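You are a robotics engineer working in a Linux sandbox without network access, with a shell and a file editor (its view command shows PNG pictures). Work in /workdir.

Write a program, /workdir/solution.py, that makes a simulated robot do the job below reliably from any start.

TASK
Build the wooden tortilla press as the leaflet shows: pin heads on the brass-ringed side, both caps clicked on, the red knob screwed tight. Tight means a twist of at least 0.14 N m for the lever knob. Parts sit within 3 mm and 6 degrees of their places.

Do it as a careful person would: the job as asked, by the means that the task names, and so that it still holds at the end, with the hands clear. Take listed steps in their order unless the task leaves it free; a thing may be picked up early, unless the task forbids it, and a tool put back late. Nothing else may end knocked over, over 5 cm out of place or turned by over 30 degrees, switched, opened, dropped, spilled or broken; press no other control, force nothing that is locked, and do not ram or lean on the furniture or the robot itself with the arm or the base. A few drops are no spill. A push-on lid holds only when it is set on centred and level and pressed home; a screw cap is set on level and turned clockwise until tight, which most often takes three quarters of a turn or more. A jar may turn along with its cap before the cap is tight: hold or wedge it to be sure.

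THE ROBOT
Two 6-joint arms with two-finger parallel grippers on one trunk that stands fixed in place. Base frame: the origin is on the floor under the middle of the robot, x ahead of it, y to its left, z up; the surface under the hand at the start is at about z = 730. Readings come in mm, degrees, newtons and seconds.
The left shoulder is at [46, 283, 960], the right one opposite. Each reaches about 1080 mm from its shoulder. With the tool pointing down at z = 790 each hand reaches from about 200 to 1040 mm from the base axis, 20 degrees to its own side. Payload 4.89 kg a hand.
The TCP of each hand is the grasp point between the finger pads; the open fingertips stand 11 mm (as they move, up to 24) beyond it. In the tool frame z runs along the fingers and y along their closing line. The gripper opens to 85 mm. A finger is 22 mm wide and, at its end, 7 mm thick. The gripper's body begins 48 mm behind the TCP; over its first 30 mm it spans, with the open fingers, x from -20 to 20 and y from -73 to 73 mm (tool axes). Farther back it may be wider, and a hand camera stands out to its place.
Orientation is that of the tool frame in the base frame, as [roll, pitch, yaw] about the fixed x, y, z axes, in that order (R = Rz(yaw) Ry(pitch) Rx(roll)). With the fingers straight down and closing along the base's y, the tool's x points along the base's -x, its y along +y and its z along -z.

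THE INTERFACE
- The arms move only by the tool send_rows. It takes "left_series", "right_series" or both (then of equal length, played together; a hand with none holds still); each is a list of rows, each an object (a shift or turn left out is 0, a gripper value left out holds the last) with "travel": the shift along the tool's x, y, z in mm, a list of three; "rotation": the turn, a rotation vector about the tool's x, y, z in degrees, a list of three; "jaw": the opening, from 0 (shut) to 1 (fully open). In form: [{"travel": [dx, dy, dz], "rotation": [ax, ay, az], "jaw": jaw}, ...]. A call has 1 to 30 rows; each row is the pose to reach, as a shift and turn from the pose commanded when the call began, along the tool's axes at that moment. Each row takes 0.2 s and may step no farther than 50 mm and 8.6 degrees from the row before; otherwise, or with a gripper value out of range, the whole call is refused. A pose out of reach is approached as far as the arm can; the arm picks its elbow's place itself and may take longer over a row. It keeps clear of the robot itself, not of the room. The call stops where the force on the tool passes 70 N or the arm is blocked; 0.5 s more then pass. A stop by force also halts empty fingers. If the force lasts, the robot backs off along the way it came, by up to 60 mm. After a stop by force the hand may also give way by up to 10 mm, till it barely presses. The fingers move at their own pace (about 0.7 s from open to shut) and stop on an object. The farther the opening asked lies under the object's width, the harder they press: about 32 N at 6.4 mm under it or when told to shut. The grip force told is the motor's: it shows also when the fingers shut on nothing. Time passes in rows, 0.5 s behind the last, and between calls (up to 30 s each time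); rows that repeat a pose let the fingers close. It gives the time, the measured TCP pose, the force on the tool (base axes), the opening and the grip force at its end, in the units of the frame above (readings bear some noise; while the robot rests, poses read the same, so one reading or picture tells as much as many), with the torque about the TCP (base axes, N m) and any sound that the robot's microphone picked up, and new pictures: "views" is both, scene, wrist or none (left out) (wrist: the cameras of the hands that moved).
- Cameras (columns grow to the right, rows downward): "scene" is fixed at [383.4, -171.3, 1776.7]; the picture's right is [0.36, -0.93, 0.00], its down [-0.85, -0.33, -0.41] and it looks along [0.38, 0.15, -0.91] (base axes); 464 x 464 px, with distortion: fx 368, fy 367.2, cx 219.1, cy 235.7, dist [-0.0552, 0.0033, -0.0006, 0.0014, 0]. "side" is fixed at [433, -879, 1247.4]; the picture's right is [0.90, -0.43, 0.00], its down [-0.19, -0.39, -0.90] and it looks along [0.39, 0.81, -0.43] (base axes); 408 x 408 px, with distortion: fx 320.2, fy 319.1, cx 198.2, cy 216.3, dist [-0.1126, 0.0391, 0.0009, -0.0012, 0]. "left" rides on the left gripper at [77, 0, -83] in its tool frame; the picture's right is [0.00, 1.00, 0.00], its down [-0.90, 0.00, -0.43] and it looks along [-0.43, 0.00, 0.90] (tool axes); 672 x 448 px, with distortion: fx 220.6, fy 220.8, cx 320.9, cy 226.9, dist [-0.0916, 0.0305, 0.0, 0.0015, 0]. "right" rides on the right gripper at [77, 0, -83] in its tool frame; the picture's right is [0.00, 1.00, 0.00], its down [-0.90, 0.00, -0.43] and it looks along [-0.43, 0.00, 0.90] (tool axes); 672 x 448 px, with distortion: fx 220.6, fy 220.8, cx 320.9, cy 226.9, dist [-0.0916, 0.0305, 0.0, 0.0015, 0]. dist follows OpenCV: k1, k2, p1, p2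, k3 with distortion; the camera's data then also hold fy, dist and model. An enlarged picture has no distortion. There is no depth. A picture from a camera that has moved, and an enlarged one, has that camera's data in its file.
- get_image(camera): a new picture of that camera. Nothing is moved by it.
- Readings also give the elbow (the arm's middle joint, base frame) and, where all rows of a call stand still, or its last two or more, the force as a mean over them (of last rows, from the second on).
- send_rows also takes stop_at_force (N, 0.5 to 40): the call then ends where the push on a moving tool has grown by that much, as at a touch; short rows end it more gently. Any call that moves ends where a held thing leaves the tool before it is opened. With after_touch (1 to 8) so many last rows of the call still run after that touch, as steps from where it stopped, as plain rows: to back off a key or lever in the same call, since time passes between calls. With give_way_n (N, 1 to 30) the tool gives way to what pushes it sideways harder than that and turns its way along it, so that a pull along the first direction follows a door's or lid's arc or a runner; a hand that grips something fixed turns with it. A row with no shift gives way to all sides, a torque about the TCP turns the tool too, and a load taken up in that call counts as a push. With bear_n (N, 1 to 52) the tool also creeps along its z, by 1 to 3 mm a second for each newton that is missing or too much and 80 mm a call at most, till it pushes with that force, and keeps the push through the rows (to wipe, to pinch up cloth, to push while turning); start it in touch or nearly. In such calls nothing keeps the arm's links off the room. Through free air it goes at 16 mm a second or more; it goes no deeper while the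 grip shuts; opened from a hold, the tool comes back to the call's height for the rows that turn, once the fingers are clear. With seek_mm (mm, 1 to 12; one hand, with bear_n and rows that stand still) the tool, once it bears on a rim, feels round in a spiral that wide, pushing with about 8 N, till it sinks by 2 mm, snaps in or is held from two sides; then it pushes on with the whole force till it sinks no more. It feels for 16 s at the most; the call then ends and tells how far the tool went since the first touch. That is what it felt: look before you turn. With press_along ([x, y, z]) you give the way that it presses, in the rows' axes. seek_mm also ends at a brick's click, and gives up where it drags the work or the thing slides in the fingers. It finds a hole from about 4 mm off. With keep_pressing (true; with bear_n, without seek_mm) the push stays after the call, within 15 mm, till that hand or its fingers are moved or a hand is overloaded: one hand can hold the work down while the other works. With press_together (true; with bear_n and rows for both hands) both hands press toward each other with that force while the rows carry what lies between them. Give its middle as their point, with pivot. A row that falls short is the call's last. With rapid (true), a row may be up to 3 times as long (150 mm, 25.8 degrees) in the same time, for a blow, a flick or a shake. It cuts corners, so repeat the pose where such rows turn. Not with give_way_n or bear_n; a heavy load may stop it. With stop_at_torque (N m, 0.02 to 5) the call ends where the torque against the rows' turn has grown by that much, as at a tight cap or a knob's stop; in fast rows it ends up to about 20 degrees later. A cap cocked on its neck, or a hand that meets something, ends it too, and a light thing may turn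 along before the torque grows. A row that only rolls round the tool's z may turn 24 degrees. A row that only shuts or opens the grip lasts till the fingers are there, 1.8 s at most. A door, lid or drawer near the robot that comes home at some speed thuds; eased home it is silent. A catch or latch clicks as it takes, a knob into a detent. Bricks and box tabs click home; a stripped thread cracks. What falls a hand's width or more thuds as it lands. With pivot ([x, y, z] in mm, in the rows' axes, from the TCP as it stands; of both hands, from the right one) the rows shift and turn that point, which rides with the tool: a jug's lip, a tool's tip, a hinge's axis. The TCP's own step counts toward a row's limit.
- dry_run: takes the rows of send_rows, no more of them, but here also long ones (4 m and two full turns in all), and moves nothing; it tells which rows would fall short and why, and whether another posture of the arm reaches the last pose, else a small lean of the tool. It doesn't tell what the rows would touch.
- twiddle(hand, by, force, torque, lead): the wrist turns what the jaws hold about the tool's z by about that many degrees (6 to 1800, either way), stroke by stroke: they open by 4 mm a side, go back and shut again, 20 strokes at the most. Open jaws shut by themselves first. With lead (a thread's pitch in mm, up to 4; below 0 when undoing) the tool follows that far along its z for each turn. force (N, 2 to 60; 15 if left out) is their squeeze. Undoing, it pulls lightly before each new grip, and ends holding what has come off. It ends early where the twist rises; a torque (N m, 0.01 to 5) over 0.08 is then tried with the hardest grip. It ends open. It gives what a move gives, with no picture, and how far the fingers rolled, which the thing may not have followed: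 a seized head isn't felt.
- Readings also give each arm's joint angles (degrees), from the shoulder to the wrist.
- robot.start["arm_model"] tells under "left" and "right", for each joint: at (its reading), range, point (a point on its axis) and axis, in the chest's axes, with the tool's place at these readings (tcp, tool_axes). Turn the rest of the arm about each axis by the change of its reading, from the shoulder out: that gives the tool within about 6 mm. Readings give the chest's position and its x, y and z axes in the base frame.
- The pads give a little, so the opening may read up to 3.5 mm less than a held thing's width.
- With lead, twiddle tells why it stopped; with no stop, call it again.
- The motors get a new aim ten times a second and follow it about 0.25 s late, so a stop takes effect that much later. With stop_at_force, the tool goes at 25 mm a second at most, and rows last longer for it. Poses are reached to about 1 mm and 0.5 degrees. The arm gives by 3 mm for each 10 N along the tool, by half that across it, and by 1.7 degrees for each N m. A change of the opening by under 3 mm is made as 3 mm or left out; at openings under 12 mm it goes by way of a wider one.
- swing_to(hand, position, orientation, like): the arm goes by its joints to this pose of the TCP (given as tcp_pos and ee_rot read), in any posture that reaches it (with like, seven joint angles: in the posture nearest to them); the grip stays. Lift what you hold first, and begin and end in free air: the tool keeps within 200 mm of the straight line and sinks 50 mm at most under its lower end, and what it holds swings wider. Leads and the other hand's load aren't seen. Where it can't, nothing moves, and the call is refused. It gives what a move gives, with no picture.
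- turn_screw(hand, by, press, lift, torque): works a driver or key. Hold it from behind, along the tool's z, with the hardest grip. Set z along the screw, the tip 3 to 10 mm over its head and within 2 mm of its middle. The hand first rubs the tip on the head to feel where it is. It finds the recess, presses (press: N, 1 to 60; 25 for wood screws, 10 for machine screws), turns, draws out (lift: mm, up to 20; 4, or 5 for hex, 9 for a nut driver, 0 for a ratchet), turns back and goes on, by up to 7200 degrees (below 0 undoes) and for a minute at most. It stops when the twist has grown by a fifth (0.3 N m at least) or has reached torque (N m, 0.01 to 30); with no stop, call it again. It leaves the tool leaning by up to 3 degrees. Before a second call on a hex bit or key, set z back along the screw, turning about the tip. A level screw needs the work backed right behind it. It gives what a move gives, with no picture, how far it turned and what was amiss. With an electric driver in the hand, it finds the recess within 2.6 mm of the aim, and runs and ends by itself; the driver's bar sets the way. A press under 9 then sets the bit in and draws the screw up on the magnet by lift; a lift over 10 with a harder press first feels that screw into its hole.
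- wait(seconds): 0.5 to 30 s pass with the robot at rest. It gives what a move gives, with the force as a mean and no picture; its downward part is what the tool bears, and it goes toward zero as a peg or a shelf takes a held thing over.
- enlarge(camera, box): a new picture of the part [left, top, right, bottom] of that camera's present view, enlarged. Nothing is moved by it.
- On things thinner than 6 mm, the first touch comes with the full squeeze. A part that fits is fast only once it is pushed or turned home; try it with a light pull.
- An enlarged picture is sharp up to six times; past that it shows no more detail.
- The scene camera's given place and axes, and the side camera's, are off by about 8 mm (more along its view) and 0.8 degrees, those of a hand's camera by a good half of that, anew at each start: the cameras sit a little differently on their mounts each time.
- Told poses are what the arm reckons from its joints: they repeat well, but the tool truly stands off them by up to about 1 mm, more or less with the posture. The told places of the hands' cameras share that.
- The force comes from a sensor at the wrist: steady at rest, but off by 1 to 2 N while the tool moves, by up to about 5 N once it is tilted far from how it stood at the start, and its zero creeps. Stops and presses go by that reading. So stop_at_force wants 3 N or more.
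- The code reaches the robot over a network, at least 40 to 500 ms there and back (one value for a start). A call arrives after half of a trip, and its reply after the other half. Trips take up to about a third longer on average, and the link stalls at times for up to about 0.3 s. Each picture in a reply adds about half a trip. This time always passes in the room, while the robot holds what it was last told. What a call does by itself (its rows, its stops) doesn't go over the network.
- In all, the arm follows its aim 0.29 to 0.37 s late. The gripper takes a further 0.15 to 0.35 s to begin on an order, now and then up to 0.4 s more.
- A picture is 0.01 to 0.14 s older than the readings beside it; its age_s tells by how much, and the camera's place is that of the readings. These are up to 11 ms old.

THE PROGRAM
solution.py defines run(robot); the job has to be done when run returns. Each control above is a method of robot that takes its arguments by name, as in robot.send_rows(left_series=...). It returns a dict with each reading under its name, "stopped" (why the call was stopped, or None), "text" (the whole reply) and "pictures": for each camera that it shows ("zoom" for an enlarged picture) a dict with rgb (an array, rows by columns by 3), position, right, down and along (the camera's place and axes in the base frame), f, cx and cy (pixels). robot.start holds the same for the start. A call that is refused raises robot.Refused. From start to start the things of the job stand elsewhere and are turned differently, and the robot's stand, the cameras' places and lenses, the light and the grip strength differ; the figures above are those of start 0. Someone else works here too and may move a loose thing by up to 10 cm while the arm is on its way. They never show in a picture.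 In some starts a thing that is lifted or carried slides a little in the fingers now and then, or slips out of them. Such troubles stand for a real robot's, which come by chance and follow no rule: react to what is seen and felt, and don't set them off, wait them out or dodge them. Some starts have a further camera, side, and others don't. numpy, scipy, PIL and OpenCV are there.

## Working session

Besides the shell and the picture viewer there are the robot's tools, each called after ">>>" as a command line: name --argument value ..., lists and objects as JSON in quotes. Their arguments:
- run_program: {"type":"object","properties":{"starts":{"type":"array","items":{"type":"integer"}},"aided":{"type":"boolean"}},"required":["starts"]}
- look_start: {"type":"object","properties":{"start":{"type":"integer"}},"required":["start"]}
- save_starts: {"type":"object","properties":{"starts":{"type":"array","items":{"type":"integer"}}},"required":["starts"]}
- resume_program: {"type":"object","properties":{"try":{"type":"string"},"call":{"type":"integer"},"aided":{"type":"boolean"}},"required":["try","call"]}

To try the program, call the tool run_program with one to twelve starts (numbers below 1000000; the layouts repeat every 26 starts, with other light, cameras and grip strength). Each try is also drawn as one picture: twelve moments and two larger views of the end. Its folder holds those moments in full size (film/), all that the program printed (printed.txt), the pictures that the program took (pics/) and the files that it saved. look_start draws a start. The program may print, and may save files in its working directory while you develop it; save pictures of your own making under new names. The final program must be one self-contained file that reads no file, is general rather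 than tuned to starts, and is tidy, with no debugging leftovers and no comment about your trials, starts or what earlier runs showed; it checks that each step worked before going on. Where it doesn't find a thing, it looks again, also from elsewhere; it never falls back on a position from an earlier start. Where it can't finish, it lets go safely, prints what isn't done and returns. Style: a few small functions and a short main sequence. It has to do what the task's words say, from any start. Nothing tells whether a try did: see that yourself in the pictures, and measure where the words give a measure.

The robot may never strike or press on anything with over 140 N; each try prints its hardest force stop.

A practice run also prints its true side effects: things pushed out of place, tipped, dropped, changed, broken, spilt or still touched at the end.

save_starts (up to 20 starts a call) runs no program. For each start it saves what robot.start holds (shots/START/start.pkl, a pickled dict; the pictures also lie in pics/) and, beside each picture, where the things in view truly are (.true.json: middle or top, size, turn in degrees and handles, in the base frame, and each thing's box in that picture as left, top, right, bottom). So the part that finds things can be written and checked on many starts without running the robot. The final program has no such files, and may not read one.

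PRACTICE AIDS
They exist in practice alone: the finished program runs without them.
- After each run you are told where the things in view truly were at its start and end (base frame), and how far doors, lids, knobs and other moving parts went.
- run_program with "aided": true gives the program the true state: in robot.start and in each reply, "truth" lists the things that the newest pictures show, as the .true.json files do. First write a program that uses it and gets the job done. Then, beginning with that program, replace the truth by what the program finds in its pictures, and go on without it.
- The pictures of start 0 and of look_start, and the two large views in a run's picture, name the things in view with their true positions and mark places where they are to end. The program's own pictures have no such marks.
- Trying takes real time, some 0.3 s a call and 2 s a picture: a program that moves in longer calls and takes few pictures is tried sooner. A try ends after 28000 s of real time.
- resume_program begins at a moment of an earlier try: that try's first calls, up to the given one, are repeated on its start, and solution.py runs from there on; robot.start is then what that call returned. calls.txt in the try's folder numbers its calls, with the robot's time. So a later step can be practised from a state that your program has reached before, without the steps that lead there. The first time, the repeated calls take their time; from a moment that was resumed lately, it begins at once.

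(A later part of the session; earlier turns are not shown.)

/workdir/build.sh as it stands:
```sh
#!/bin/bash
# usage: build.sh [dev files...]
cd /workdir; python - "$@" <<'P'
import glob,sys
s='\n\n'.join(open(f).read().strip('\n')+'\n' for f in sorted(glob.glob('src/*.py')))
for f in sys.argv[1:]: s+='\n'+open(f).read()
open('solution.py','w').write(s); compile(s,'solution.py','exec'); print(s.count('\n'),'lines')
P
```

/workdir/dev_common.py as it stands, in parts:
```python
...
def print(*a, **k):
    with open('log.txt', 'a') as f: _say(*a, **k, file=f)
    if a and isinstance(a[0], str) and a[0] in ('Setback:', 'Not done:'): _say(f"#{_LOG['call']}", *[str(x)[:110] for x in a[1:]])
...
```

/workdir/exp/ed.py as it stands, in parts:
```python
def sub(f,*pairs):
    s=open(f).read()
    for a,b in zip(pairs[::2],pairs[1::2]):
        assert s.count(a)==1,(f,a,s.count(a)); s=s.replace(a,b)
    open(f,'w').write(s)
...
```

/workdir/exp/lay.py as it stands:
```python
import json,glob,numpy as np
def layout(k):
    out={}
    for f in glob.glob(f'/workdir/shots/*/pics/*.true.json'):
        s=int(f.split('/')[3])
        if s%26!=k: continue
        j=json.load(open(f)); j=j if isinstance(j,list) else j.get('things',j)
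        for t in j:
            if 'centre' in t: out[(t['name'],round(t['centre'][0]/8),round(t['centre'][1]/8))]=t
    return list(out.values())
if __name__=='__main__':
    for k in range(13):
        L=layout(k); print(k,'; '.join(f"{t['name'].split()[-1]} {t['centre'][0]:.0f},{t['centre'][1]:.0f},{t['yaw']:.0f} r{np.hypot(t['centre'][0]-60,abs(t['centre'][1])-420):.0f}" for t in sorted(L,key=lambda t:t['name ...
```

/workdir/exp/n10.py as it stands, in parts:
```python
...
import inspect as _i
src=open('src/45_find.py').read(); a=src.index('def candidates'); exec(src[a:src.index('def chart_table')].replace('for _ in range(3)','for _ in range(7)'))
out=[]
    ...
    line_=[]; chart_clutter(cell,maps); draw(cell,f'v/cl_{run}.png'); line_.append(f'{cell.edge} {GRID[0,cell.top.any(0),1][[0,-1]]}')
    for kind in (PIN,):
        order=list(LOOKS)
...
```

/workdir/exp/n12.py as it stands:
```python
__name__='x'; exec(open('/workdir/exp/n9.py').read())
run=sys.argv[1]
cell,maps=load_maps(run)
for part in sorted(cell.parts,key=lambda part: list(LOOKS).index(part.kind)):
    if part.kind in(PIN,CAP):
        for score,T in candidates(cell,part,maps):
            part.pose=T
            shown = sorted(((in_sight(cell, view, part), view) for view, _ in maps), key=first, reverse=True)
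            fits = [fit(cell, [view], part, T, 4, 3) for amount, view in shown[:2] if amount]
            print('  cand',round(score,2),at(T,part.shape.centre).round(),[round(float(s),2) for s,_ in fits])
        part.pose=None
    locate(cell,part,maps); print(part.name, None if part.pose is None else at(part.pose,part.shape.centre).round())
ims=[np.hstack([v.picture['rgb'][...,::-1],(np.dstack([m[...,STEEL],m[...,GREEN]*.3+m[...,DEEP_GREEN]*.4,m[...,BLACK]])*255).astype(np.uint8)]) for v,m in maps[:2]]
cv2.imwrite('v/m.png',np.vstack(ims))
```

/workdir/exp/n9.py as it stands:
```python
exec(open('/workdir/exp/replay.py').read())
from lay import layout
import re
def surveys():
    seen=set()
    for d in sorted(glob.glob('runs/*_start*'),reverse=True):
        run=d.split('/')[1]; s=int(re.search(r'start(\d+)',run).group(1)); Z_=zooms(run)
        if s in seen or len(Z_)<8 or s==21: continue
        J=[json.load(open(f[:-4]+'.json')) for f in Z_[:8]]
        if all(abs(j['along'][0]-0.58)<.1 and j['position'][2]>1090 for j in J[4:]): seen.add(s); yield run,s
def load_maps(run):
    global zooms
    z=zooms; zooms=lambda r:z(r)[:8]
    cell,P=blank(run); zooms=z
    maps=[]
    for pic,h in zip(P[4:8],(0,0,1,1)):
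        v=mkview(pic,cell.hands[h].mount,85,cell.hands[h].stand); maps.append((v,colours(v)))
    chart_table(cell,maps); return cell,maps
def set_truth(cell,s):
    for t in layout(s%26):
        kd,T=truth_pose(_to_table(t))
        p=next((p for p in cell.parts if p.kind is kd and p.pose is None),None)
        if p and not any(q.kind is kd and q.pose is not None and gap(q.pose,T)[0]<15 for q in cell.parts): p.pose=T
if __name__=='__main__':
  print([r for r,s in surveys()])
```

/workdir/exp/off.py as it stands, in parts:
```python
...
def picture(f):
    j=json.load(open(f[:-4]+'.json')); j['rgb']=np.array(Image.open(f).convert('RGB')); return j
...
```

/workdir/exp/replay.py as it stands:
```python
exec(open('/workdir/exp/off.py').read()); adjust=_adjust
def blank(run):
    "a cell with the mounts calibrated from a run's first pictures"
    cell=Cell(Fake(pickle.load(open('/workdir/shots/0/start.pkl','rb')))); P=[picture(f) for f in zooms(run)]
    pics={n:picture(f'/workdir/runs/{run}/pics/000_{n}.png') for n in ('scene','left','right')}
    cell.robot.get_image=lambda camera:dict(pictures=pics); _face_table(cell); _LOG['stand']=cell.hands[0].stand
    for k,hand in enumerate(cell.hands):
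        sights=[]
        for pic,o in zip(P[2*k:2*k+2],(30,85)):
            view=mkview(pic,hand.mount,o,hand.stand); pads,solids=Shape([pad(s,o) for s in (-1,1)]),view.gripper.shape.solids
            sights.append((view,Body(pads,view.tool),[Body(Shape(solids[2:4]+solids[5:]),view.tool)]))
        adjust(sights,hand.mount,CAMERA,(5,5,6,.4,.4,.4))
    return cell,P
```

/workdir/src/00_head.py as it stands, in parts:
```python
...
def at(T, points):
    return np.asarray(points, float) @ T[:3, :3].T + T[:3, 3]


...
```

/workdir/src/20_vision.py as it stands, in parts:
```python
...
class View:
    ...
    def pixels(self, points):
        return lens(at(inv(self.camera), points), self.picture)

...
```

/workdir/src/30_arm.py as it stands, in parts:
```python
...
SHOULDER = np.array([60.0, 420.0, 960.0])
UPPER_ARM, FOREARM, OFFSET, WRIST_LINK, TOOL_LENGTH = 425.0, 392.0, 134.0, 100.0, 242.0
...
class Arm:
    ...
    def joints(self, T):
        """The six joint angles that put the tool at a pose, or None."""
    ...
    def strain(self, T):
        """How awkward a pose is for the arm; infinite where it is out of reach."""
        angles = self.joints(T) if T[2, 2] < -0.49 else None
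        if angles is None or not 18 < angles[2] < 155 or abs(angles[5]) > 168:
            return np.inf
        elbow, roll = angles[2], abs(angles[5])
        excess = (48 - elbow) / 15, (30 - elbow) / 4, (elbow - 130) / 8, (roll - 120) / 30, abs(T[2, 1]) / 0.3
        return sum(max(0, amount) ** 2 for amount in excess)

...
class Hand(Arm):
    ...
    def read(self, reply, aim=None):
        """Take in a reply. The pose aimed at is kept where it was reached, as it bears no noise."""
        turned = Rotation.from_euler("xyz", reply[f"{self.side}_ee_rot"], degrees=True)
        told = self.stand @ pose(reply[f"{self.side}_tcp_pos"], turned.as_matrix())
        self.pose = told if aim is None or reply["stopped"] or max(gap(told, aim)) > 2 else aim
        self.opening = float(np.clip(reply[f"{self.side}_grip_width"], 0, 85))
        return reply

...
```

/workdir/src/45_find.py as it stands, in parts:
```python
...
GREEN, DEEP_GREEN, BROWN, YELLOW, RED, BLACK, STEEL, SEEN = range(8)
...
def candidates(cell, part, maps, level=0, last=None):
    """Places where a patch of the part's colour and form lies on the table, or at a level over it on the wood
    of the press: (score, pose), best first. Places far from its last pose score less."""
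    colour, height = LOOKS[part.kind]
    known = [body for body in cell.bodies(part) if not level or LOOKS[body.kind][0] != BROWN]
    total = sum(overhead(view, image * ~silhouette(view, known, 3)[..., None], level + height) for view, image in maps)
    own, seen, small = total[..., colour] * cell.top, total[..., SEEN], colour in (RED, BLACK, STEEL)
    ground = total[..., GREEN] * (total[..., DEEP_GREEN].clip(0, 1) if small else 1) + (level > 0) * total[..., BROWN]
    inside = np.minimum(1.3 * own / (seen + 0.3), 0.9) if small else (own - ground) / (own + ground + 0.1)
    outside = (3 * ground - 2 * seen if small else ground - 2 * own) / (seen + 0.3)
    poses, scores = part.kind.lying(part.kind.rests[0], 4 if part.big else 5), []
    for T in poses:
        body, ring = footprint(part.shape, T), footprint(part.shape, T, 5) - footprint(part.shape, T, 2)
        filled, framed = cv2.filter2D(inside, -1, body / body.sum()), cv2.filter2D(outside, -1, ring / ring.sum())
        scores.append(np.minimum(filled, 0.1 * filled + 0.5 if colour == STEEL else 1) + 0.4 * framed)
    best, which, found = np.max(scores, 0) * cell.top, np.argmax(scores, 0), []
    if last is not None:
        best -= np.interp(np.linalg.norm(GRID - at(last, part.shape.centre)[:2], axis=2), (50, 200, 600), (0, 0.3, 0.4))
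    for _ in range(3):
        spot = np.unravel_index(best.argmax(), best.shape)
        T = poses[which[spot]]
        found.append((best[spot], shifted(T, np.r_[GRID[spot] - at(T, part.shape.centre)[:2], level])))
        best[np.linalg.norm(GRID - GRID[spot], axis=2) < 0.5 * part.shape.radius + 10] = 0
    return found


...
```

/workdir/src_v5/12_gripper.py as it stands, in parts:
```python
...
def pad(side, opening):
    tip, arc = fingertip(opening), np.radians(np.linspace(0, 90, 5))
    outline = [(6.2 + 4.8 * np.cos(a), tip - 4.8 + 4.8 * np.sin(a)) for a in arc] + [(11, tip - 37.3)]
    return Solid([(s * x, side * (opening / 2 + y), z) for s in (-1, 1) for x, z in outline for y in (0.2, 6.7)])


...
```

```bash
cd /workdir; export OMP_NUM_THREADS=1 OPENBLAS_NUM_THREADS=1; python - <<'E'
exec(open('exp/ed.py').read())
sub('src/45_find.py',"    outside = (3 * ground - 2 * seen if small else ground - 2 * own) / (seen + 0.3)\n","    outside = (3 * ground - 2 * seen if small else ground - 2 * own) / (seen + 0.3) * cell.top\n")
sub('src/30_arm.py','''        """How awkward a pose is for the arm; infinite where it is out of reach."""
        angles = self.joints(T) if T[2, 2] < -0.49 else None
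        if angles is None or not 18 < angles[2] < 155 or abs(angles[5]) > 168:
            return np.inf
''','''        """How awkward a pose is for the arm; infinite where it is out of reach or too near the other arm."""
        angles = self.joints(T) if T[2, 2] < -0.49 else None
        if angles is None or not 18 < angles[2] < 155 or abs(angles[5]) > 168:
            return np.inf
        other_shoulder = at(self.stand @ self.mirror, SHOULDER * (1, -1, 1))
        if np.hypot(*(at(T, -TOOL_LENGTH * Z) - other_shoulder)[:2]) < 310:
            return np.inf
''')
E
./build.sh; python exp/n12.py 036_start21; sed -i 's/for kind in (PIN,):/for kind in (CAP,PIN):/' exp/n10.py; (python exp/n10.py 0 > v/c0.txt 2>&1 & python exp/n10.py 1 > v/c1.txt 2>&1; wait); cat v/c0.txt v/c1.txt | cut -c1-220
```

```text
1660 lines
base [165. -25. 789.]
lid [264. 268. 758.]
lever [ 245. -372.  749.]
block [  80. -184.  737.]
knob [ 192. -166.  745.]
  cand 0.99 [  28. -280.  738.] [0.83, 0.96]
  cand 0.64 [ -2. -75. 738.] [0.73, 0.59]
  cand 0.43 [ 52. 222. 738.] [0.25, 0.32]
lid cap [  27. -282.  738.]
  cand 0.64 [ -2. -75. 738.] [0.73, 0.59]
  cand 0.43 [ 52. 222. 738.] [0.25, 0.32]
  cand 0.43 [ 52. 170. 738.] [0.65, 0.5]
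lever cap None
  cand 0.91 [ 42. 140. 737.] [0.83, 0.98]
  cand 0.88 [ 50. 260. 737.] [0.79, 0.86]
  cand 0.67 [ 40. 292. 737.] [0.34, 0.36]
lid pin [ 40. 141. 737.]
  cand 0.88 [ 50. 260. 737.] [0.79, 0.86]
  cand 0.67 [ 40. 292. 737.] [0.34, 0.36]
  cand 0.65 [418. 182. 737.] [0.24, 0.33]
lever pin [ 49. 258. 737.]
033_start42 7.5 [-512.5  510. ] | #0 1.00+0.91 #2 0.88+0.93 ph 0.89+0.57@[232. 275.] | #0 0.91+0.76 #1 0.88+0.61 ph 0.63+0.49@[ 75. 105.]
033_start22 5.0 [-515.  510.] | #0 1.16+0.61 #1 1.04+0.90 ph 0.39+0.62@[118. 300.] | #0 0.91+0.77 #1 0.90+0.67 ph 0.71+0.46@[ 48. 260.]
033_start19 5.0 [-522.5  500. ] | #0 1.20+0.74 #1 1.20+0.91 ph 0.71+0.52@[245. 320.] | #0 0.90+0.79 #1 0.89+0.59 ph 0.70+0.38@[ 78. 300.]
032_start17 0.0 [-492.5  530. ] | #0 1.14+0.83 #1 1.05+0.64 ph 0.64+0.36@[238. 305.] | #0 0.91+0.72 #1 0.89+0.70 ph 0.65+0.59@[ 458. -230.]
032_start15 -2.5 [-510.   517.5] | #0 1.15+0.73 #1 1.13+0.75 ph 0.54+0.49@[248. 325.] | #0 0.90+0.73 #1 0.89+0.69 ph 0.66+0.47@[ 502. -420.]
032_start13 0.0 [-530.   497.5] | #0 1.16+0.54 #1 1.12+0.89 ph 0.43+0.79@[118. 230.] | #0 0.91+0.74 #1 0.91+0.62 ph 0.65+0.42@[130. 160.]
031_start5 2.5 [-505.  520.] | #0 1.20+0.79 #1 1.04+0.65 ph 0.42+0.55@[ 50. 185.] | #0 0.91+0.70 #1 0.91+0.90 ph 0.74+0.48@[ 50. 195.]
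031_start1 0.0 [-502.5  522.5] | #0 1.11+0.70 #1 1.08+0.75 ph 0.44+0.70@[ 40. 262.] | #0 0.91+0.65 #1 0.80+0.80 ph 0.70+0.37@[140. 345.]
029_start7 2.5 [-527.5  500. ] | #0 1.19+0.90 #1 1.12+0.53 ph 0.41+0.82@[125. 245.] | #0 0.90+0.75 #1 0.88+0.79 ph 0.67+0.48@[ 68. 190.]
029_start10 -2.5 [-507.5  520. ] | #0 1.16+0.94 #1 1.09+0.89 ph 0.67+0.54@[252. 348.] | #0 0.92+0.71 #1 0.89+0.74 ph 0.71+0.43@[ 68. 182.]
028_start12 0.0 [-522.5  502.5] | #0 1.08+0.92 #1 1.05+0.96 ph 0.42+0.69@[118. 218.] | #0 0.91+0.75 #1 0.91+0.81 ph 0.69+0.45@[120. 218.]
027_start11 7.5 [-507.5  517.5] | #0 1.13+0.76 #1 1.03+0.93 ph 0.45+0.73@[ 38. 185.] | #0 0.91+0.76 #1 0.89+0.88 ph 0.69+0.43@[ 78. 290.]
022_start2 -2.5 [-510.   512.5] | #0 1.14+0.63 #1 1.10+0.65 ph 0.56+0.69@[ 42. 178.] | #0 0.92+0.65 #1 0.85+0.71 ph 0.67+0.72@[ 462. -230.]
008_start31 0.0 [-505.   522.5] | #0 1.16+0.72 #1 1.13+0.61 ph 0.44+0.67@[ 48. 190.] | #0 0.92+0.65 #1 0.91+0.74 ph 0.85+0.44@[ 50. 200.]
008_start29 -2.5 [-512.5  512.5] | #0 0.97+0.95 #1 0.87+0.53 ph 0.50+0.70@[ 82. 270.] | #0 0.92+0.75 #1 0.91+0.73 ph 0.70+0.58@[ 20. -60.]
008_start27 2.5 [-515.  510.] | #0 1.13+0.82 #1 1.12+0.79 ph 0.41+0.56@[ 48. 250.] | #0 0.93+0.72 #1 0.79+0.68 ph 0.71+0.42@[145. 330.]
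033_start41 2.5 [-512.5  515. ] | #0 1.16+0.66 #1 1.13+0.68 ph 0.43+0.50@[252. 320.] | #0 0.90+0.72 #1 0.88+0.77 ph 0.65+0.56@[ 510. -438.]
033_start20 0.0 [-502.5  522.5] | #0 1.17+0.87 #1 1.09+0.93 ph 0.42+0.53@[ 82. 210.] | #0 0.90+0.85 #1 0.81+0.77 ph 0.61+0.54@[138. 248.]
032_start18 -2.5 [-500.  525.] | #0 1.21+0.78 #1 1.17+0.57 ph 0.41+0.65@[110. 280.] | #0 0.91+0.64 #1 0.90+0.89 ph 0.65+0.52@[122. 218.]
032_start16 5.0 [-510.   517.5] | #0 1.11+0.96 #1 1.07+0.93 ph 0.66+0.53@[232. 278.] | #0 0.91+0.78 #1 0.89+0.64 ph 0.59+0.74@[ 455. -378.]
032_start14 5.0 [-502.5  520. ] | #0 1.07+0.96 #1 0.95+0.85 ph 0.51+0.62@[140. 230.] | #0 0.92+0.87 #1 0.83+0.68 ph 0.67+0.52@[ 40. 155.]
031_start9 2.5 [-507.5  517.5] | #0 1.10+0.86 #1 0.72+0.92 ph 0.58+0.63@[202. 260.] | #0 0.91+0.56 #1 0.91+0.65 ph 0.69+0.35@[140. 165.]
031_start3 7.5 [-517.5  507.5] | #0 1.11+0.91 #1 1.07+0.89 ph 0.41+0.70@[ 42. 288.] | #0 0.91+0.71 #1 0.91+0.72 ph 0.65+0.46@[ 98. 198.]
030_start8 10.0 [-512.5  512.5] | #0 1.09+0.84 #1 1.01+0.89 ph 0.69+0.55@[228. 265.] | #0 0.91+0.70 #1 0.87+0.76 ph 0.65+0.55@[138. 298.]
029_start32 10.0 [-502.5  520. ] | #0 1.17+0.83 #1 1.06+0.90 ph 0.45+0.76@[125. 310.] | #0 0.92+0.65 #1 0.90+0.74 ph 0.66+0.57@[ 460. -190.]
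028_start4 7.5 [-502.5  525. ] | #0 1.16+0.90 #1 0.95+0.77 ph 0.42+0.64@[ 65. 228.] | #0 0.91+0.79 #1 0.90+0.69 ph 0.68+0.49@[180. 275.]
027_start6 0.0 [-507.5  520. ] | #0 1.14+0.61 #1 1.10+0.87 ph 0.51+0.66@[435. 212.] | #0 0.92+0.79 #1 0.91+0.66 ph 0.64+0.60@[ 458. -162.]
027_start0 5.0 [-515.  510.] | #0 1.16+0.96 #1 1.10+0.90 ph 0.98+0.61@[225. 162.] | #0 0.90+0.71 #1 0.88+0.70 ph 0.66+0.47@[ 50. 232.]
008_start35 2.5 [-510.  515.] | #0 1.02+0.50 #1 0.89+0.78 ph 0.78+0.30@[218. 232.] | #0 0.92+0.69 #1 0.92+0.66 ph 0.74+0.45@[142. 162.]
008_start30 7.5 [-515.   512.5] | #0 1.15+0.93 #1 0.98+0.88 ph 0.44+0.60@[ 65. 210.] | #0 0.93+0.80 #1 0.91+0.61 ph 0.74+0.59@[180. 265.]
008_start28 0.0 [-517.5  507.5] | #0 0.99+0.73 #2 0.87+0.65 ph 0.92+0.44@[240. 292.] | #0 0.93+0.73 #1 0.87+0.69 ph 0.78+0.44@[ 58. 182.]
008_start26 5.0 [-527.5  500. ] | #0 1.19+0.95 #1 1.08+0.84 ph 0.77+0.45@[218. 158.] | #0 0.92+0.71 #1 0.91+0.66 ph 0.74+0.49@[ 50. 225.]
```

```bash
cd /workdir; export OMP_NUM_THREADS=1 OPENBLAS_NUM_THREADS=1; cat > exp/n15.py <<'E'
__name__='x'; exec(open('/workdir/exp/n9.py').read())
cell,maps=load_maps('036_start21'); print(cell.edge)
ims=[]
for v,m in maps[1:3]:
    u,w=v.pixels(np.array([[3,-78,738.]]))[0].astype(int); print(u,w)
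    im=np.pad(np.hstack([v.picture['rgb'][...,::-1]]),((50,50),(50,50),(0,0)))[w:w+100,u:u+100]
    mm=np.pad((np.dstack([m[...,SEEN]*.3,m[...,GREEN]*.3+m[...,DEEP_GREEN]*.4,m[...,BLACK]])*255).astype(np.uint8),((50,50),(50,50),(0,0)))[w:w+100,u:u+100]
    ims.append(np.hstack([im,mm]))
cv2.imwrite('v/m.png',cv2.resize(np.hstack(ims),None,fx=3,fy=3,interpolation=cv2.INTER_NEAREST))
E
python exp/n15.py
```

```text
-15.0
147 55
431 36
```

View /workdir/v/m.png

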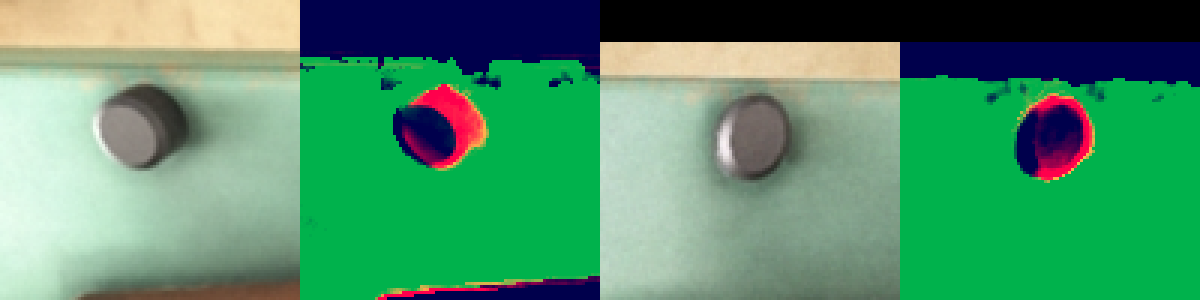

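```bash
cd /workdir; export OMP_NUM_THREADS=1 OPENBLAS_NUM_THREADS=1; (python exp/t2.py 0 21 > v/f1.txt 2>&1; python exp/t2.py 1 21 >> v/f1.txt 2>&1) & (python exp/t2.py 2 21 > v/f2.txt 2>&1;  python exp/t2.py 0 23 24 25 >> v/f2.txt 2>&1); wait; cat v/f1.txt v/f2.txt; awk 'length>120' solution.py; python -m pyflakes solution.py 2>&1 | head
```

```text
21 site[98. 60.]48 pin:r4 base:r0 lid:r0 pin:l4 cap:r7 block:r4 lever:r2 pin:l3 cap:r4 knob:r0 knob:r0 sim 459 cpu 54
21 site[98. 60.]48 pin:r4 base:r0 lid:r0 pin:l4 cap:r7 moved[  33. -154.] cap:r4 block:r4 lever:r2 pin:l3 cap:r4 knob:r0 knob:r0 sim 449 cpu 53
21 site[98. 60.]48 pin:r4 base:r0 lid:r0 pin:l4 cap:r7 block:r4 moved[  63. -247.] block:r6 lever:r2 pin:l3 cap:r4 knob:r0 knob:r0 sim 469 cpu 54
23 site[100. -52.]12 block:r0 base:r0 lid:l3 pin:l4 cap:r3 block:r2 lever:r2 pin:l3 cap:r3 knob:r0 knob:r1 sim 470 cpu 56
24 site[122. -48.]12 block:r2 base:r0 lid:l4 pin:l3 cap:r3 block:r2 lever:r2 pin:l3 cap:r3 knob:r7 knob:r1 knob:r2 sim 512 cpu 68
25 site[99. 18.]12 base:l0 lid:l0 pin:l4 cap:r3 block:r2 lever:r2 pin:l3 cap:r3 knob:r1 knob:r3 sim 421 cpu 39
python3.13: No module named pyflakes
```

```bash
cd /workdir; ./build.sh; cat > exp/unused.py <<'E'
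import ast,re,collections
s=open('solution.py').read(); t=ast.parse(s)
names=collections.Counter(re.findall(r'[A-Za-z_]\w*',s))
for n in ast.walk(t):
    if isinstance(n,(ast.FunctionDef,ast.ClassDef)) and names[n.name]<2: print('unused',n.name)
    if isinstance(n,ast.Name) and isinstance(n.ctx,ast.Store) and names[n.id]<2: print('unused',n.id)
    if isinstance(n,ast.alias) and names[n.asname or n.name]<2: print('unused',n.name)
    if isinstance(n,ast.FunctionDef):
        used={x.id for x in ast.walk(n) if isinstance(x,ast.Name) and isinstance(x.ctx,ast.Load)}
        for a in n.args.args:
            if a.arg not in used and a.arg!='self': print('arg',n.name,a.arg)
        for x in ast.walk(n):
            if isinstance(x,ast.Name) and isinstance(x.ctx,ast.Store) and x.id not in used and x.id!='_': print('local',n.name,x.id)
E
python exp/unused.py; cp -r src src_v6; grep -c "_LOG" solution.py
```

```text
1660 lines
0
```

>>> run_program --starts '[101,102,103,125,119,120]'

```text
start 101: the program ran to its end; ended at 783 s after 272 calls; force stops 0; side effects: none; picture: runs/038_start101/film.png
truly, at the start (base frame, mm): press base middle [810.0, -101.0, 790.0], turned -95.0 degrees; press lid middle [888.0, 146.0, 759.0], turned 113.0 degrees; pressure block middle [777.0, -249.0, 737.0], turned -146.0 degrees; press lever middle [885.0, -467.0, 749.0], turned 130.0 degrees; hinge pin middle [688.0, 248.0, 737.0], turned 2.0 degrees; hinge pin middle [710.0, 126.0, 737.0], turned 23.0 degrees; lever knob middle [709.0, 33.0, 745.0], turned 173.0 degrees; pin cap middle [639.0, -199.0, 738.0], turned 45.0 degrees; pin cap middle [676.0, -327.0, 738.0], turned 175.0 degrees
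truly, at the end (base frame, mm): press base middle [730.0, -102.0, 790.0], turned -106.0 degrees; press lid middle [749.0, -107.0, 787.0], turned -106.0 degrees; pressure block middle [730.0, -101.0, 813.0], turned -106.0 degrees; press lever middle [746.0, -107.0, 839.0], turned -106.0 degrees; hinge pin middle [630.0, -71.0, 832.0], turned -16.0 degrees; hinge pin middle [832.0, -129.0, 792.0], turned -16.0 degrees; lever knob middle [857.0, -139.0, 862.0], turned 80.0 degrees; pin cap middle [618.0, -112.0, 832.0], turned 164.0 degrees; pin cap middle [820.0, -170.0, 792.0], turned 164.0 degrees; domino box middle [400.0, -730.0, 775.0], turned 4.0 degrees; domino middle [397.0, -835.0, 754.0], turned -116.0 degrees; domino middle [441.0, -853.0, 754.0], turned -174.0 degrees; domino middle [583.0, -833.0, 754.0], turned -143.0 degrees

start 102: the program ran to its end; ended at 905 s after 321 calls; force stops 0; side effects: none; picture: runs/038_start102/film.png
truly, at the start (base frame, mm): press base middle [852.0, -197.0, 790.0], turned -92.0 degrees; press lid middle [889.0, 36.0, 759.0], turned 178.0 degrees; pressure block middle [657.0, -230.0, 737.0], turned -152.0 degrees; press lever middle [892.0, -487.0, 749.0], turned -172.0 degrees; hinge pin middle [751.0, -17.0, 737.0], turned -8.0 degrees; hinge pin middle [693.0, 113.0, 737.0], turned -20.0 degrees; lever knob middle [992.0, -322.0, 745.0], turned 164.0 degrees; pin cap middle [794.0, -497.0, 738.0], turned -27.0 degrees; pin cap middle [747.0, -384.0, 738.0], turned 147.0 degrees
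truly, at the end (base frame, mm): press base middle [734.0, -200.0, 790.0], turned -79.0 degrees; press lid middle [752.0, -196.0, 787.0], turned -79.0 degrees; pressure block middle [733.0, -200.0, 813.0], turned -79.0 degrees; press lever middle [750.0, -197.0, 839.0], turned -79.0 degrees; hinge pin middle [836.0, -177.0, 792.0], turned 11.0 degrees; hinge pin middle [631.0, -218.0, 832.0], turned 11.0 degrees; lever knob middle [864.0, -175.0, 862.0], turned -37.0 degrees; pin cap middle [844.0, -220.0, 792.0], turned -169.0 degrees; pin cap middle [639.0, -260.0, 832.0], turned 11.0 degrees; domino box middle [400.0, -830.0, 775.0], turned 4.0 degrees

start 103: the program ran to its end; ended at 791 s after 272 calls; force stops 0; side effects: none; picture: runs/038_start103/film.png
truly, at the start (base frame, mm): press base middle [829.0, -61.0, 790.0], turned -97.0 degrees; press lid middle [877.0, 167.0, 759.0], turned -167.0 degrees; pressure block middle [841.0, -195.0, 737.0], turned 87.0 degrees; press lever middle [822.0, -478.0, 749.0], turned 58.0 degrees; hinge pin middle [678.0, 141.0, 737.0], turned -12.0 degrees; hinge pin middle [743.0, 212.0, 737.0], turned 20.0 degrees; lever knob middle [890.0, -352.0, 745.0], turned 128.0 degrees; pin cap middle [781.0, -268.0, 738.0], turned -15.0 degrees; pin cap middle [689.0, -218.0, 738.0], turned 155.0 degrees
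truly, at the end (base frame, mm): press base middle [732.0, -93.0, 790.0], turned -109.0 degrees; press lid middle [750.0, -99.0, 787.0], turned -109.0 degrees; pressure block middle [731.0, -93.0, 813.0], turned 71.0 degrees; press lever middle [747.0, -99.0, 839.0], turned -109.0 degrees; hinge pin middle [832.0, -124.0, 792.0], turned -19.0 degrees; hinge pin middle [633.0, -57.0, 832.0], turned -19.0 degrees; lever knob middle [857.0, -136.0, 862.0], turned -83.0 degrees; pin cap middle [620.0, -98.0, 833.0], turned 162.0 degrees; pin cap middle [818.0, -164.0, 792.0], turned -19.0 degrees; domino box middle [400.0, -730.0, 775.0], turned 4.0 degrees; domino middle [397.0, -835.0, 754.0], turned -116.0 degrees; domino middle [441.0, -853.0, 754.0], turned -174.0 degrees; domino middle [583.0, -833.0, 754.0], turned -143.0 degrees

start 125: the program ran to its end; ended at 1221 s after 412 calls; force stops 0; side effects: none; picture: runs/038_start125/film.png
truly, at the start (base frame, mm): press base middle [571.0, -543.0, 790.0], turned -131.0 degrees; press lid middle [851.0, -408.0, 759.0], turned 143.0 degrees; pressure block middle [400.0, -596.0, 737.0], turned 157.0 degrees; press lever middle [384.0, -847.0, 749.0], turned 165.0 degrees; hinge pin middle [690.0, -263.0, 737.0], turned -16.0 degrees; hinge pin middle [602.0, -340.0, 737.0], turned -65.0 degrees; lever knob middle [493.0, -662.0, 745.0], turned -11.0 degrees; pin cap middle [416.0, -465.0, 738.0], turned 134.0 degrees; pin cap middle [292.0, -629.0, 738.0], turned -48.0 degrees
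truly, at the end (base frame, mm): press base middle [525.0, -452.0, 790.0], turned -94.0 degrees; press lid middle [544.0, -454.0, 787.0], turned -94.0 degrees; pressure block middle [525.0, -452.0, 813.0], turned -94.0 degrees; press lever middle [541.0, -454.0, 839.0], turned -94.0 degrees; hinge pin middle [421.0, -442.0, 832.0], turned -4.0 degrees; hinge pin middle [630.0, -457.0, 792.0], turned -4.0 degrees; lever knob middle [657.0, -463.0, 862.0], turned -128.0 degrees; pin cap middle [418.0, -485.0, 832.0], turned -4.0 degrees; pin cap middle [627.0, -500.0, 792.0], turned -4.0 degrees; tortilla press leaflet middle [610.0, -932.0, 863.0], turned -133.0 degrees
Setback: the lever cap slipped out of the fingers
Setback: the lever cap did not click on

start 119: the program ran to its end; ended at 858 s after 311 calls; force stops 0; side effects: none; picture: runs/038_start119/film.png
truly, at the start (base frame, mm): press base middle [821.0, -58.0, 790.0], turned -81.0 degrees; press lid middle [890.0, 202.0, 759.0], turned 5.0 degrees; pressure block middle [775.0, -219.0, 737.0], turned 83.0 degrees; press lever middle [794.0, -367.0, 749.0], turned 44.0 degrees; hinge pin middle [687.0, 228.0, 737.0], turned 4.0 degrees; hinge pin middle [762.0, 132.0, 737.0], turned 12.0 degrees; lever knob middle [957.0, -337.0, 745.0], turned 171.0 degrees; pin cap middle [983.0, -255.0, 738.0], turned -1.0 degrees; pin cap middle [942.0, -199.0, 738.0], turned -38.0 degrees
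truly, at the end (base frame, mm): press base middle [723.0, -91.0, 790.0], turned -93.0 degrees; press lid middle [742.0, -92.0, 787.0], turned -93.0 degrees; pressure block middle [723.0, -90.0, 813.0], turned 87.0 degrees; press lever middle [740.0, -93.0, 839.0], turned -93.0 degrees; hinge pin middle [619.0, -84.0, 832.0], turned -3.0 degrees; hinge pin middle [828.0, -94.0, 792.0], turned -3.0 degrees; lever knob middle [855.0, -100.0, 862.0], turned -54.0 degrees; pin cap middle [826.0, -137.0, 792.0], turned 177.0 degrees; pin cap middle [617.0, -127.0, 832.0], turned 177.0 degrees; domino box middle [400.0, -730.0, 775.0], turned 4.0 degrees; domino middle [397.0, -835.0, 754.0], turned -116.0 degrees; domino middle [441.0, -853.0, 754.0], turned -174.0 degrees; domino middle [583.0, -833.0, 754.0], turned -143.0 degrees
Setback: the lever is not where it was

start 120: the program ran to its end; ended at 983 s after 311 calls; force stops 0; side effects: none; picture: runs/038_start120/film.png
truly, at the start (base frame, mm): press base middle [864.0, -77.0, 790.0], turned -90.0 degrees; press lid middle [939.0, 168.0, 759.0], turned 26.0 degrees; pressure block middle [752.0, -205.0, 737.0], turned -73.0 degrees; press lever middle [891.0, -307.0, 749.0], turned 9.0 degrees; hinge pin middle [719.0, 93.0, 737.0], turned 33.0 degrees; hinge pin middle [789.0, 176.0, 737.0], turned 19.0 degrees; lever knob middle [789.0, -353.0, 745.0], turned -67.0 degrees; pin cap middle [797.0, 43.0, 738.0], turned -12.0 degrees; pin cap middle [800.0, -288.0, 738.0], turned 62.0 degrees
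truly, at the end (base frame, mm): press base middle [744.0, -109.0, 790.0], turned -125.0 degrees; press lid middle [760.0, -120.0, 787.0], turned -126.0 degrees; pressure block middle [744.0, -108.0, 813.0], turned -126.0 degrees; press lever middle [756.0, -119.0, 839.0], turned -126.0 degrees; hinge pin middle [831.0, -168.0, 792.0], turned -36.0 degrees; hinge pin middle [660.0, -46.0, 832.0], turned -35.0 degrees; lever knob middle [851.0, -187.0, 862.0], turned 139.0 degrees; pin cap middle [806.0, -203.0, 792.0], turned -36.0 degrees; pin cap middle [635.0, -81.0, 832.0], turned -35.0 degrees; domino box middle [450.0, -730.0, 775.0], turned 4.0 degrees; domino middle [447.0, -835.0, 754.0], turned -116.0 degrees; domino middle [491.0, -853.0, 754.0], turned -174.0 degrees
```

View /workdir/runs/038_start125/film.png

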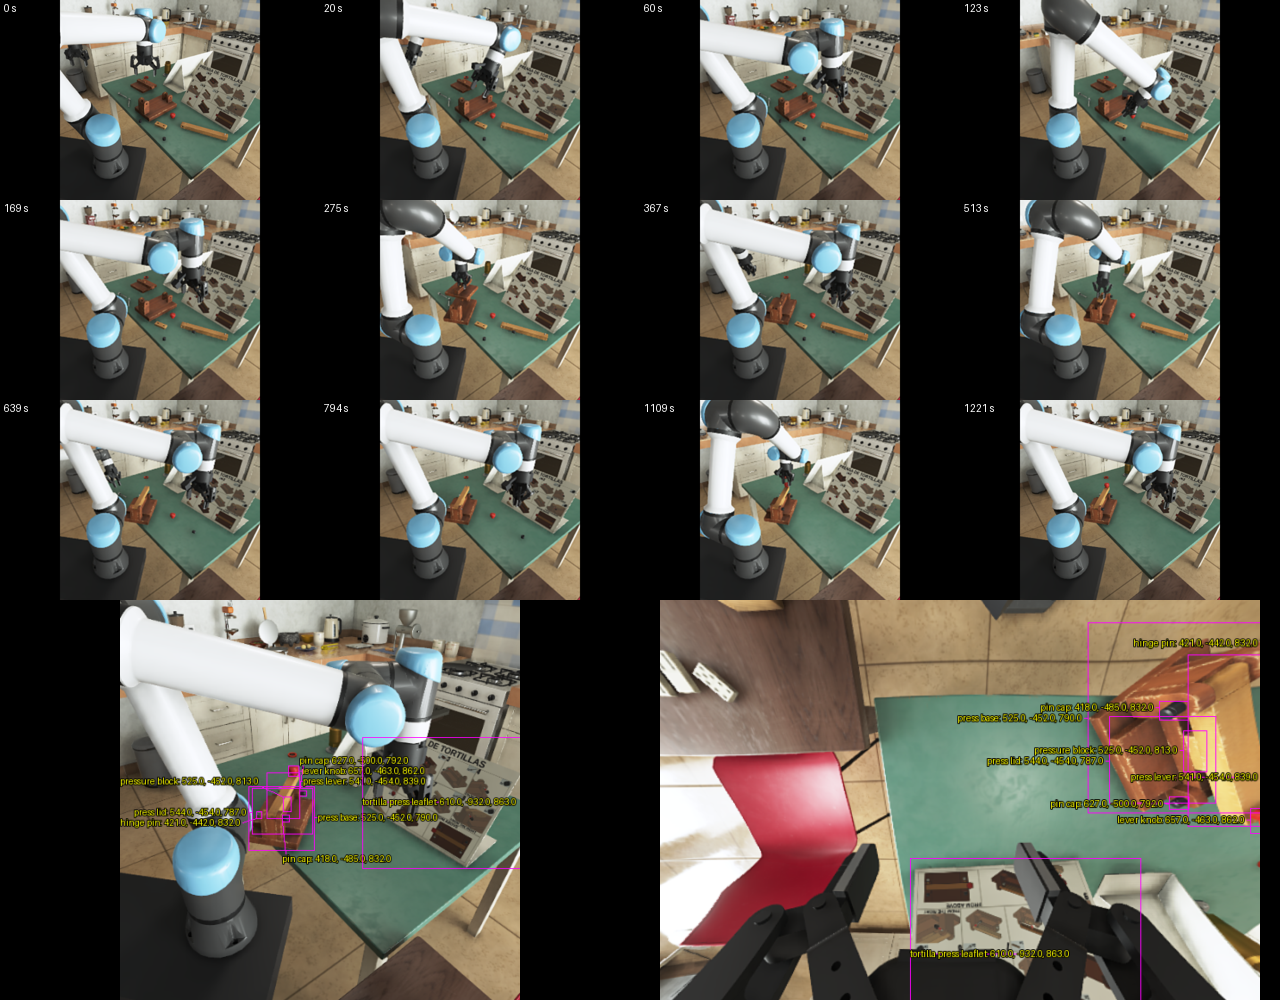

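```bash
cd /workdir; for d in runs/038_*; do echo $d; cat $d/printed.txt | cut -c1-200; done; ls runs/038_start125 runs/038_start125/film | head -40
```

```text
runs/038_start101
runs/038_start102
runs/038_start103
runs/038_start119
Setback: the lever is not where it was
runs/038_start120
runs/038_start125
Setback: the lever cap slipped out of the fingers
Setback: the lever cap did not click on
runs/038_start125:
calls.txt
film
film.png
pics
printed.txt
solution.py

runs/038_start125/film:
00_0s.png
01_20s.png
02_60s.png
03_123s.png
04_169s.png
05_275s.png
06_367s.png
07_513s.png
08_639s.png
09_794s.png
10_1109s.png
11_1221s.png
```

>>> run_program --starts '[208,209,210,211,212,213,214,215]'

```text
start 208: the program ran to its end; ended at 748 s after 266 calls; force stops 0; side effects: none; picture: runs/039_start208/film.png
truly, at the start (base frame, mm): press base middle [831.0, -42.0, 790.0], turned -94.0 degrees; press lid middle [900.0, 192.0, 759.0], turned 139.0 degrees; pressure block middle [863.0, -262.0, 737.0], turned 148.0 degrees; press lever middle [873.0, -376.0, 749.0], turned -82.0 degrees; hinge pin middle [662.0, 221.0, 737.0], turned 7.0 degrees; hinge pin middle [709.0, 185.0, 737.0], turned 14.0 degrees; lever knob middle [789.0, -217.0, 745.0], turned -44.0 degrees; pin cap middle [743.0, 105.0, 738.0], turned 86.0 degrees; pin cap middle [713.0, -165.0, 738.0], turned 142.0 degrees
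truly, at the end (base frame, mm): press base middle [713.0, -16.0, 790.0], turned -118.0 degrees; press lid middle [729.0, -25.0, 787.0], turned -118.0 degrees; pressure block middle [712.0, -16.0, 813.0], turned 62.0 degrees; press lever middle [727.0, -24.0, 839.0], turned -118.0 degrees; hinge pin middle [621.0, 35.0, 832.0], turned -28.0 degrees; hinge pin middle [807.0, -63.0, 792.0], turned -28.0 degrees; lever knob middle [829.0, -78.0, 862.0], turned 100.0 degrees; pin cap middle [787.0, -101.0, 792.0], turned -28.0 degrees; pin cap middle [601.0, -3.0, 832.0], turned -28.0 degrees; domino box middle [400.0, -730.0, 775.0], turned 4.0 degrees; domino middle [397.0, -835.0, 754.0], turned -116.0 degrees; domino middle [441.0, -853.0, 754.0], turned -174.0 degrees; domino middle [583.0, -833.0, 754.0], turned -143.0 degrees

start 209: the program ran to its end; ended at 975 s after 291 calls; force stops 0; side effects: none; picture: runs/039_start209/film.png
truly, at the start (base frame, mm): press base middle [904.0, -103.0, 790.0], turned -95.0 degrees; press lid middle [916.0, 192.0, 759.0], turned -180.0 degrees; pressure block middle [822.0, -273.0, 737.0], turned 91.0 degrees; press lever middle [972.0, -360.0, 749.0], turned -178.0 degrees; hinge pin middle [707.0, 124.0, 737.0], turned 12.0 degrees; hinge pin middle [803.0, 198.0, 737.0], turned 16.0 degrees; lever knob middle [705.0, -390.0, 745.0], turned 111.0 degrees; pin cap middle [780.0, -326.0, 738.0], turned -159.0 degrees; pin cap middle [872.0, -360.0, 738.0], turned -158.0 degrees
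truly, at the end (base frame, mm): press base middle [743.0, -69.0, 790.0], turned -129.0 degrees; press lid middle [758.0, -82.0, 787.0], turned -130.0 degrees; pressure block middle [743.0, -69.0, 813.0], turned 51.0 degrees; press lever middle [754.0, -80.0, 839.0], turned -130.0 degrees; hinge pin middle [825.0, -134.0, 792.0], turned -39.0 degrees; hinge pin middle [664.0, 0.0, 832.0], turned -42.0 degrees; lever knob middle [844.0, -153.0, 862.0], turned -86.0 degrees; pin cap middle [798.0, -168.0, 792.0], turned -39.0 degrees; pin cap middle [636.0, -33.0, 833.0], turned -39.0 degrees; domino box middle [450.0, -780.0, 775.0], turned 4.0 degrees

start 210: the program ran to its end; ended at 1400 s after 506 calls; force stops 0; side effects: none; picture: runs/039_start210/film.png
truly, at the start (base frame, mm): press base middle [833.0, -83.0, 790.0], turned 72.0 degrees; press lid middle [931.0, 176.0, 759.0], turned 7.0 degrees; pressure block middle [715.0, -316.0, 737.0], turned 143.0 degrees; press lever middle [823.0, -471.0, 749.0], turned -77.0 degrees; hinge pin middle [710.0, 98.0, 737.0], turned 8.0 degrees; hinge pin middle [794.0, 220.0, 737.0], turned 37.0 degrees; lever knob middle [885.0, -309.0, 745.0], turned 32.0 degrees; pin cap middle [945.0, -262.0, 738.0], turned 25.0 degrees; pin cap middle [1001.0, -316.0, 738.0], turned -98.0 degrees
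truly, at the end (base frame, mm): press base middle [831.0, -80.0, 790.0], turned 94.0 degrees; press lid middle [812.0, -81.0, 787.0], turned 94.0 degrees; pressure block middle [831.0, -80.0, 813.0], turned 93.0 degrees; press lever middle [814.0, -81.0, 839.0], turned 94.0 degrees; hinge pin middle [935.0, -75.0, 832.0], turned -176.0 degrees; hinge pin middle [726.0, -89.0, 792.0], turned -176.0 degrees; lever knob middle [698.0, -88.0, 862.0], turned 169.0 degrees; pin cap middle [723.0, -46.0, 792.0], turned 3.0 degrees; pin cap middle [932.0, -32.0, 833.0], turned -176.0 degrees; domino box middle [450.0, -730.0, 775.0], turned 4.0 degrees; domino middle [447.0, -835.0, 754.0], turned -116.0 degrees; domino middle [491.0, -853.0, 754.0], turned -174.0 degrees
Setback: the lever was missed by the fingers
Setback: the lever slipped out of the fingers
Setback: the lever cap slipped out of the fingers

start 211: the program ran to its end; ended at 734 s after 265 calls; force stops 0; side effects: none; picture: runs/039_start211/film.png
truly, at the start (base frame, mm): press base middle [766.0, -176.0, 790.0], turned -86.0 degrees; press lid middle [882.0, 83.0, 759.0], turned -96.0 degrees; pressure block middle [993.0, -160.0, 737.0], turned 118.0 degrees; press lever middle [870.0, -473.0, 749.0], turned 102.0 degrees; hinge pin middle [646.0, 164.0, 737.0], turned 22.0 degrees; hinge pin middle [699.0, 138.0, 737.0], turned 8.0 degrees; lever knob middle [881.0, -304.0, 745.0], turned 5.0 degrees; pin cap middle [724.0, -9.0, 738.0], turned -33.0 degrees; pin cap middle [697.0, -403.0, 738.0], turned 137.0 degrees
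truly, at the end (base frame, mm): press base middle [728.0, -178.0, 790.0], turned -86.0 degrees; press lid middle [747.0, -177.0, 787.0], turned -86.0 degrees; pressure block middle [728.0, -179.0, 813.0], turned 94.0 degrees; press lever middle [745.0, -176.0, 839.0], turned -85.0 degrees; hinge pin middle [624.0, -184.0, 832.0], turned 4.0 degrees; hinge pin middle [833.0, -168.0, 792.0], turned 4.0 degrees; lever knob middle [860.0, -166.0, 862.0], turned 124.0 degrees; pin cap middle [836.0, -212.0, 792.0], turned 4.0 degrees; pin cap middle [627.0, -227.0, 832.0], turned -175.0 degrees; domino box middle [400.0, -780.0, 775.0], turned 4.0 degrees

start 212: the program ran to its end; ended at 939 s after 338 calls; force stops 0; side effects: none; picture: runs/039_start212/film.png
truly, at the start (base frame, mm): press base middle [826.0, -52.0, 790.0], turned 79.0 degrees; press lid middle [971.0, 153.0, 759.0], turned -92.0 degrees; pressure block middle [721.0, -402.0, 737.0], turned -102.0 degrees; press lever middle [1004.0, -157.0, 749.0], turned 179.0 degrees; hinge pin middle [713.0, 132.0, 737.0], turned -7.0 degrees; hinge pin middle [829.0, 247.0, 737.0], turned 23.0 degrees; lever knob middle [826.0, -293.0, 745.0], turned 34.0 degrees; pin cap middle [780.0, -199.0, 738.0], turned -164.0 degrees; pin cap middle [956.0, -228.0, 738.0], turned 30.0 degrees; domino box middle [450.0, -730.0, 775.0], turned 4.0 degrees
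truly, at the end (base frame, mm): press base middle [826.0, -50.0, 790.0], turned 79.0 degrees; press lid middle [808.0, -46.0, 787.0], turned 79.0 degrees; pressure block middle [827.0, -50.0, 813.0], turned -101.0 degrees; press lever middle [811.0, -46.0, 839.0], turned 79.0 degrees; hinge pin middle [723.0, -32.0, 792.0], turned 169.0 degrees; hinge pin middle [929.0, -72.0, 832.0], turned 169.0 degrees; lever knob middle [697.0, -24.0, 862.0], turned -77.0 degrees; pin cap middle [731.0, 10.0, 792.0], turned 169.0 degrees; pin cap middle [937.0, -30.0, 832.0], turned 169.0 degrees; domino box middle [450.0, -730.0, 775.0], turned 4.0 degrees; domino middle [447.0, -835.0, 754.0], turned -116.0 degrees; domino middle [491.0, -853.0, 754.0], turned -174.0 degrees

start 213: the program ran to its end; ended at 864 s after 282 calls; force stops 0; side effects: none; picture: runs/039_start213/film.png
truly, at the start (base frame, mm): press base middle [863.0, -110.0, 790.0], turned -96.0 degrees; press lid middle [873.0, 201.0, 759.0], turned -177.0 degrees; pressure block middle [654.0, -103.0, 737.0], turned -14.0 degrees; press lever middle [815.0, -518.0, 749.0], turned -104.0 degrees; hinge pin middle [660.0, 52.0, 737.0], turned 13.0 degrees; hinge pin middle [682.0, 160.0, 737.0], turned -17.0 degrees; lever knob middle [912.0, -298.0, 745.0], turned 153.0 degrees; pin cap middle [892.0, -247.0, 738.0], turned 85.0 degrees; pin cap middle [1018.0, -250.0, 738.0], turned -97.0 degrees
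truly, at the end (base frame, mm): press base middle [725.0, -142.0, 790.0], turned -84.0 degrees; press lid middle [743.0, -140.0, 787.0], turned -85.0 degrees; pressure block middle [724.0, -141.0, 813.0], turned 95.0 degrees; press lever middle [741.0, -140.0, 839.0], turned -84.0 degrees; hinge pin middle [620.0, -149.0, 832.0], turned 6.0 degrees; hinge pin middle [829.0, -129.0, 792.0], turned 6.0 degrees; lever knob middle [856.0, -128.0, 862.0], turned -61.0 degrees; pin cap middle [833.0, -172.0, 792.0], turned -174.0 degrees; pin cap middle [624.0, -192.0, 832.0], turned -174.0 degrees; domino box middle [400.0, -780.0, 775.0], turned 4.0 degrees

start 214: the program ran to its end; ended at 1185 s after 419 calls; force stops 0; side effects: none; picture: runs/039_start214/film.png
truly, at the start (base frame, mm): press base middle [841.0, -168.0, 790.0], turned 85.0 degrees; press lid middle [965.0, 88.0, 759.0], turned -96.0 degrees; pressure block middle [857.0, -348.0, 737.0], turned 99.0 degrees; press lever middle [916.0, -488.0, 749.0], turned 102.0 degrees; hinge pin middle [721.0, 0.0, 737.0], turned 42.0 degrees; hinge pin middle [778.0, 117.0, 737.0], turned 11.0 degrees; lever knob middle [991.0, -336.0, 745.0], turned -35.0 degrees; pin cap middle [711.0, -388.0, 738.0], turned -128.0 degrees; pin cap middle [875.0, -46.0, 738.0], turned -76.0 degrees
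truly, at the end (base frame, mm): press base middle [820.0, -169.0, 790.0], turned 96.0 degrees; press lid middle [801.0, -171.0, 787.0], turned 97.0 degrees; pressure block middle [821.0, -168.0, 813.0], turned 96.0 degrees; press lever middle [804.0, -170.0, 839.0], turned 97.0 degrees; hinge pin middle [716.0, -182.0, 792.0], turned -173.0 degrees; hinge pin middle [924.0, -159.0, 832.0], turned -174.0 degrees; lever knob middle [688.0, -183.0, 862.0], turned 127.0 degrees; pin cap middle [711.0, -140.0, 792.0], turned 7.0 degrees; pin cap middle [919.0, -116.0, 833.0], turned 18.0 degrees; domino box middle [450.0, -830.0, 775.0], turned 4.0 degrees
Setback: the lid was missed by the fingers
Setback: the lid finds nothing to rest on

start 215: the program ran to its end; ended at 1011 s after 336 calls; force stops 0; side effects: none; picture: runs/039_start215/film.png
truly, at the start (base frame, mm): press base middle [835.0, -135.0, 790.0], turned -91.0 degrees; press lid middle [876.0, 149.0, 759.0], turned -98.0 degrees; pressure block middle [844.0, -275.0, 737.0], turned -124.0 degrees; press lever middle [815.0, -405.0, 749.0], turned -76.0 degrees; hinge pin middle [685.0, 136.0, 737.0], turned -1.0 degrees; hinge pin middle [738.0, 124.0, 737.0], turned 10.0 degrees; lever knob middle [860.0, -505.0, 745.0], turned -76.0 degrees; pin cap middle [877.0, 5.0, 738.0], turned -120.0 degrees; pin cap middle [986.0, -408.0, 738.0], turned 173.0 degrees
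truly, at the end (base frame, mm): press base middle [718.0, -138.0, 790.0], turned -79.0 degrees; press lid middle [736.0, -135.0, 787.0], turned -79.0 degrees; pressure block middle [718.0, -138.0, 813.0], turned -78.0 degrees; press lever middle [734.0, -135.0, 839.0], turned -79.0 degrees; hinge pin middle [820.0, -115.0, 792.0], turned 11.0 degrees; hinge pin middle [614.0, -157.0, 832.0], turned 11.0 degrees; lever knob middle [847.0, -112.0, 862.0], turned -4.0 degrees; pin cap middle [828.0, -158.0, 792.0], turned -169.0 degrees; pin cap middle [623.0, -199.0, 832.0], turned 11.0 degrees; domino box middle [400.0, -780.0, 775.0], turned 4.0 degrees
Setback: the lid has something in the way of the fingers
```

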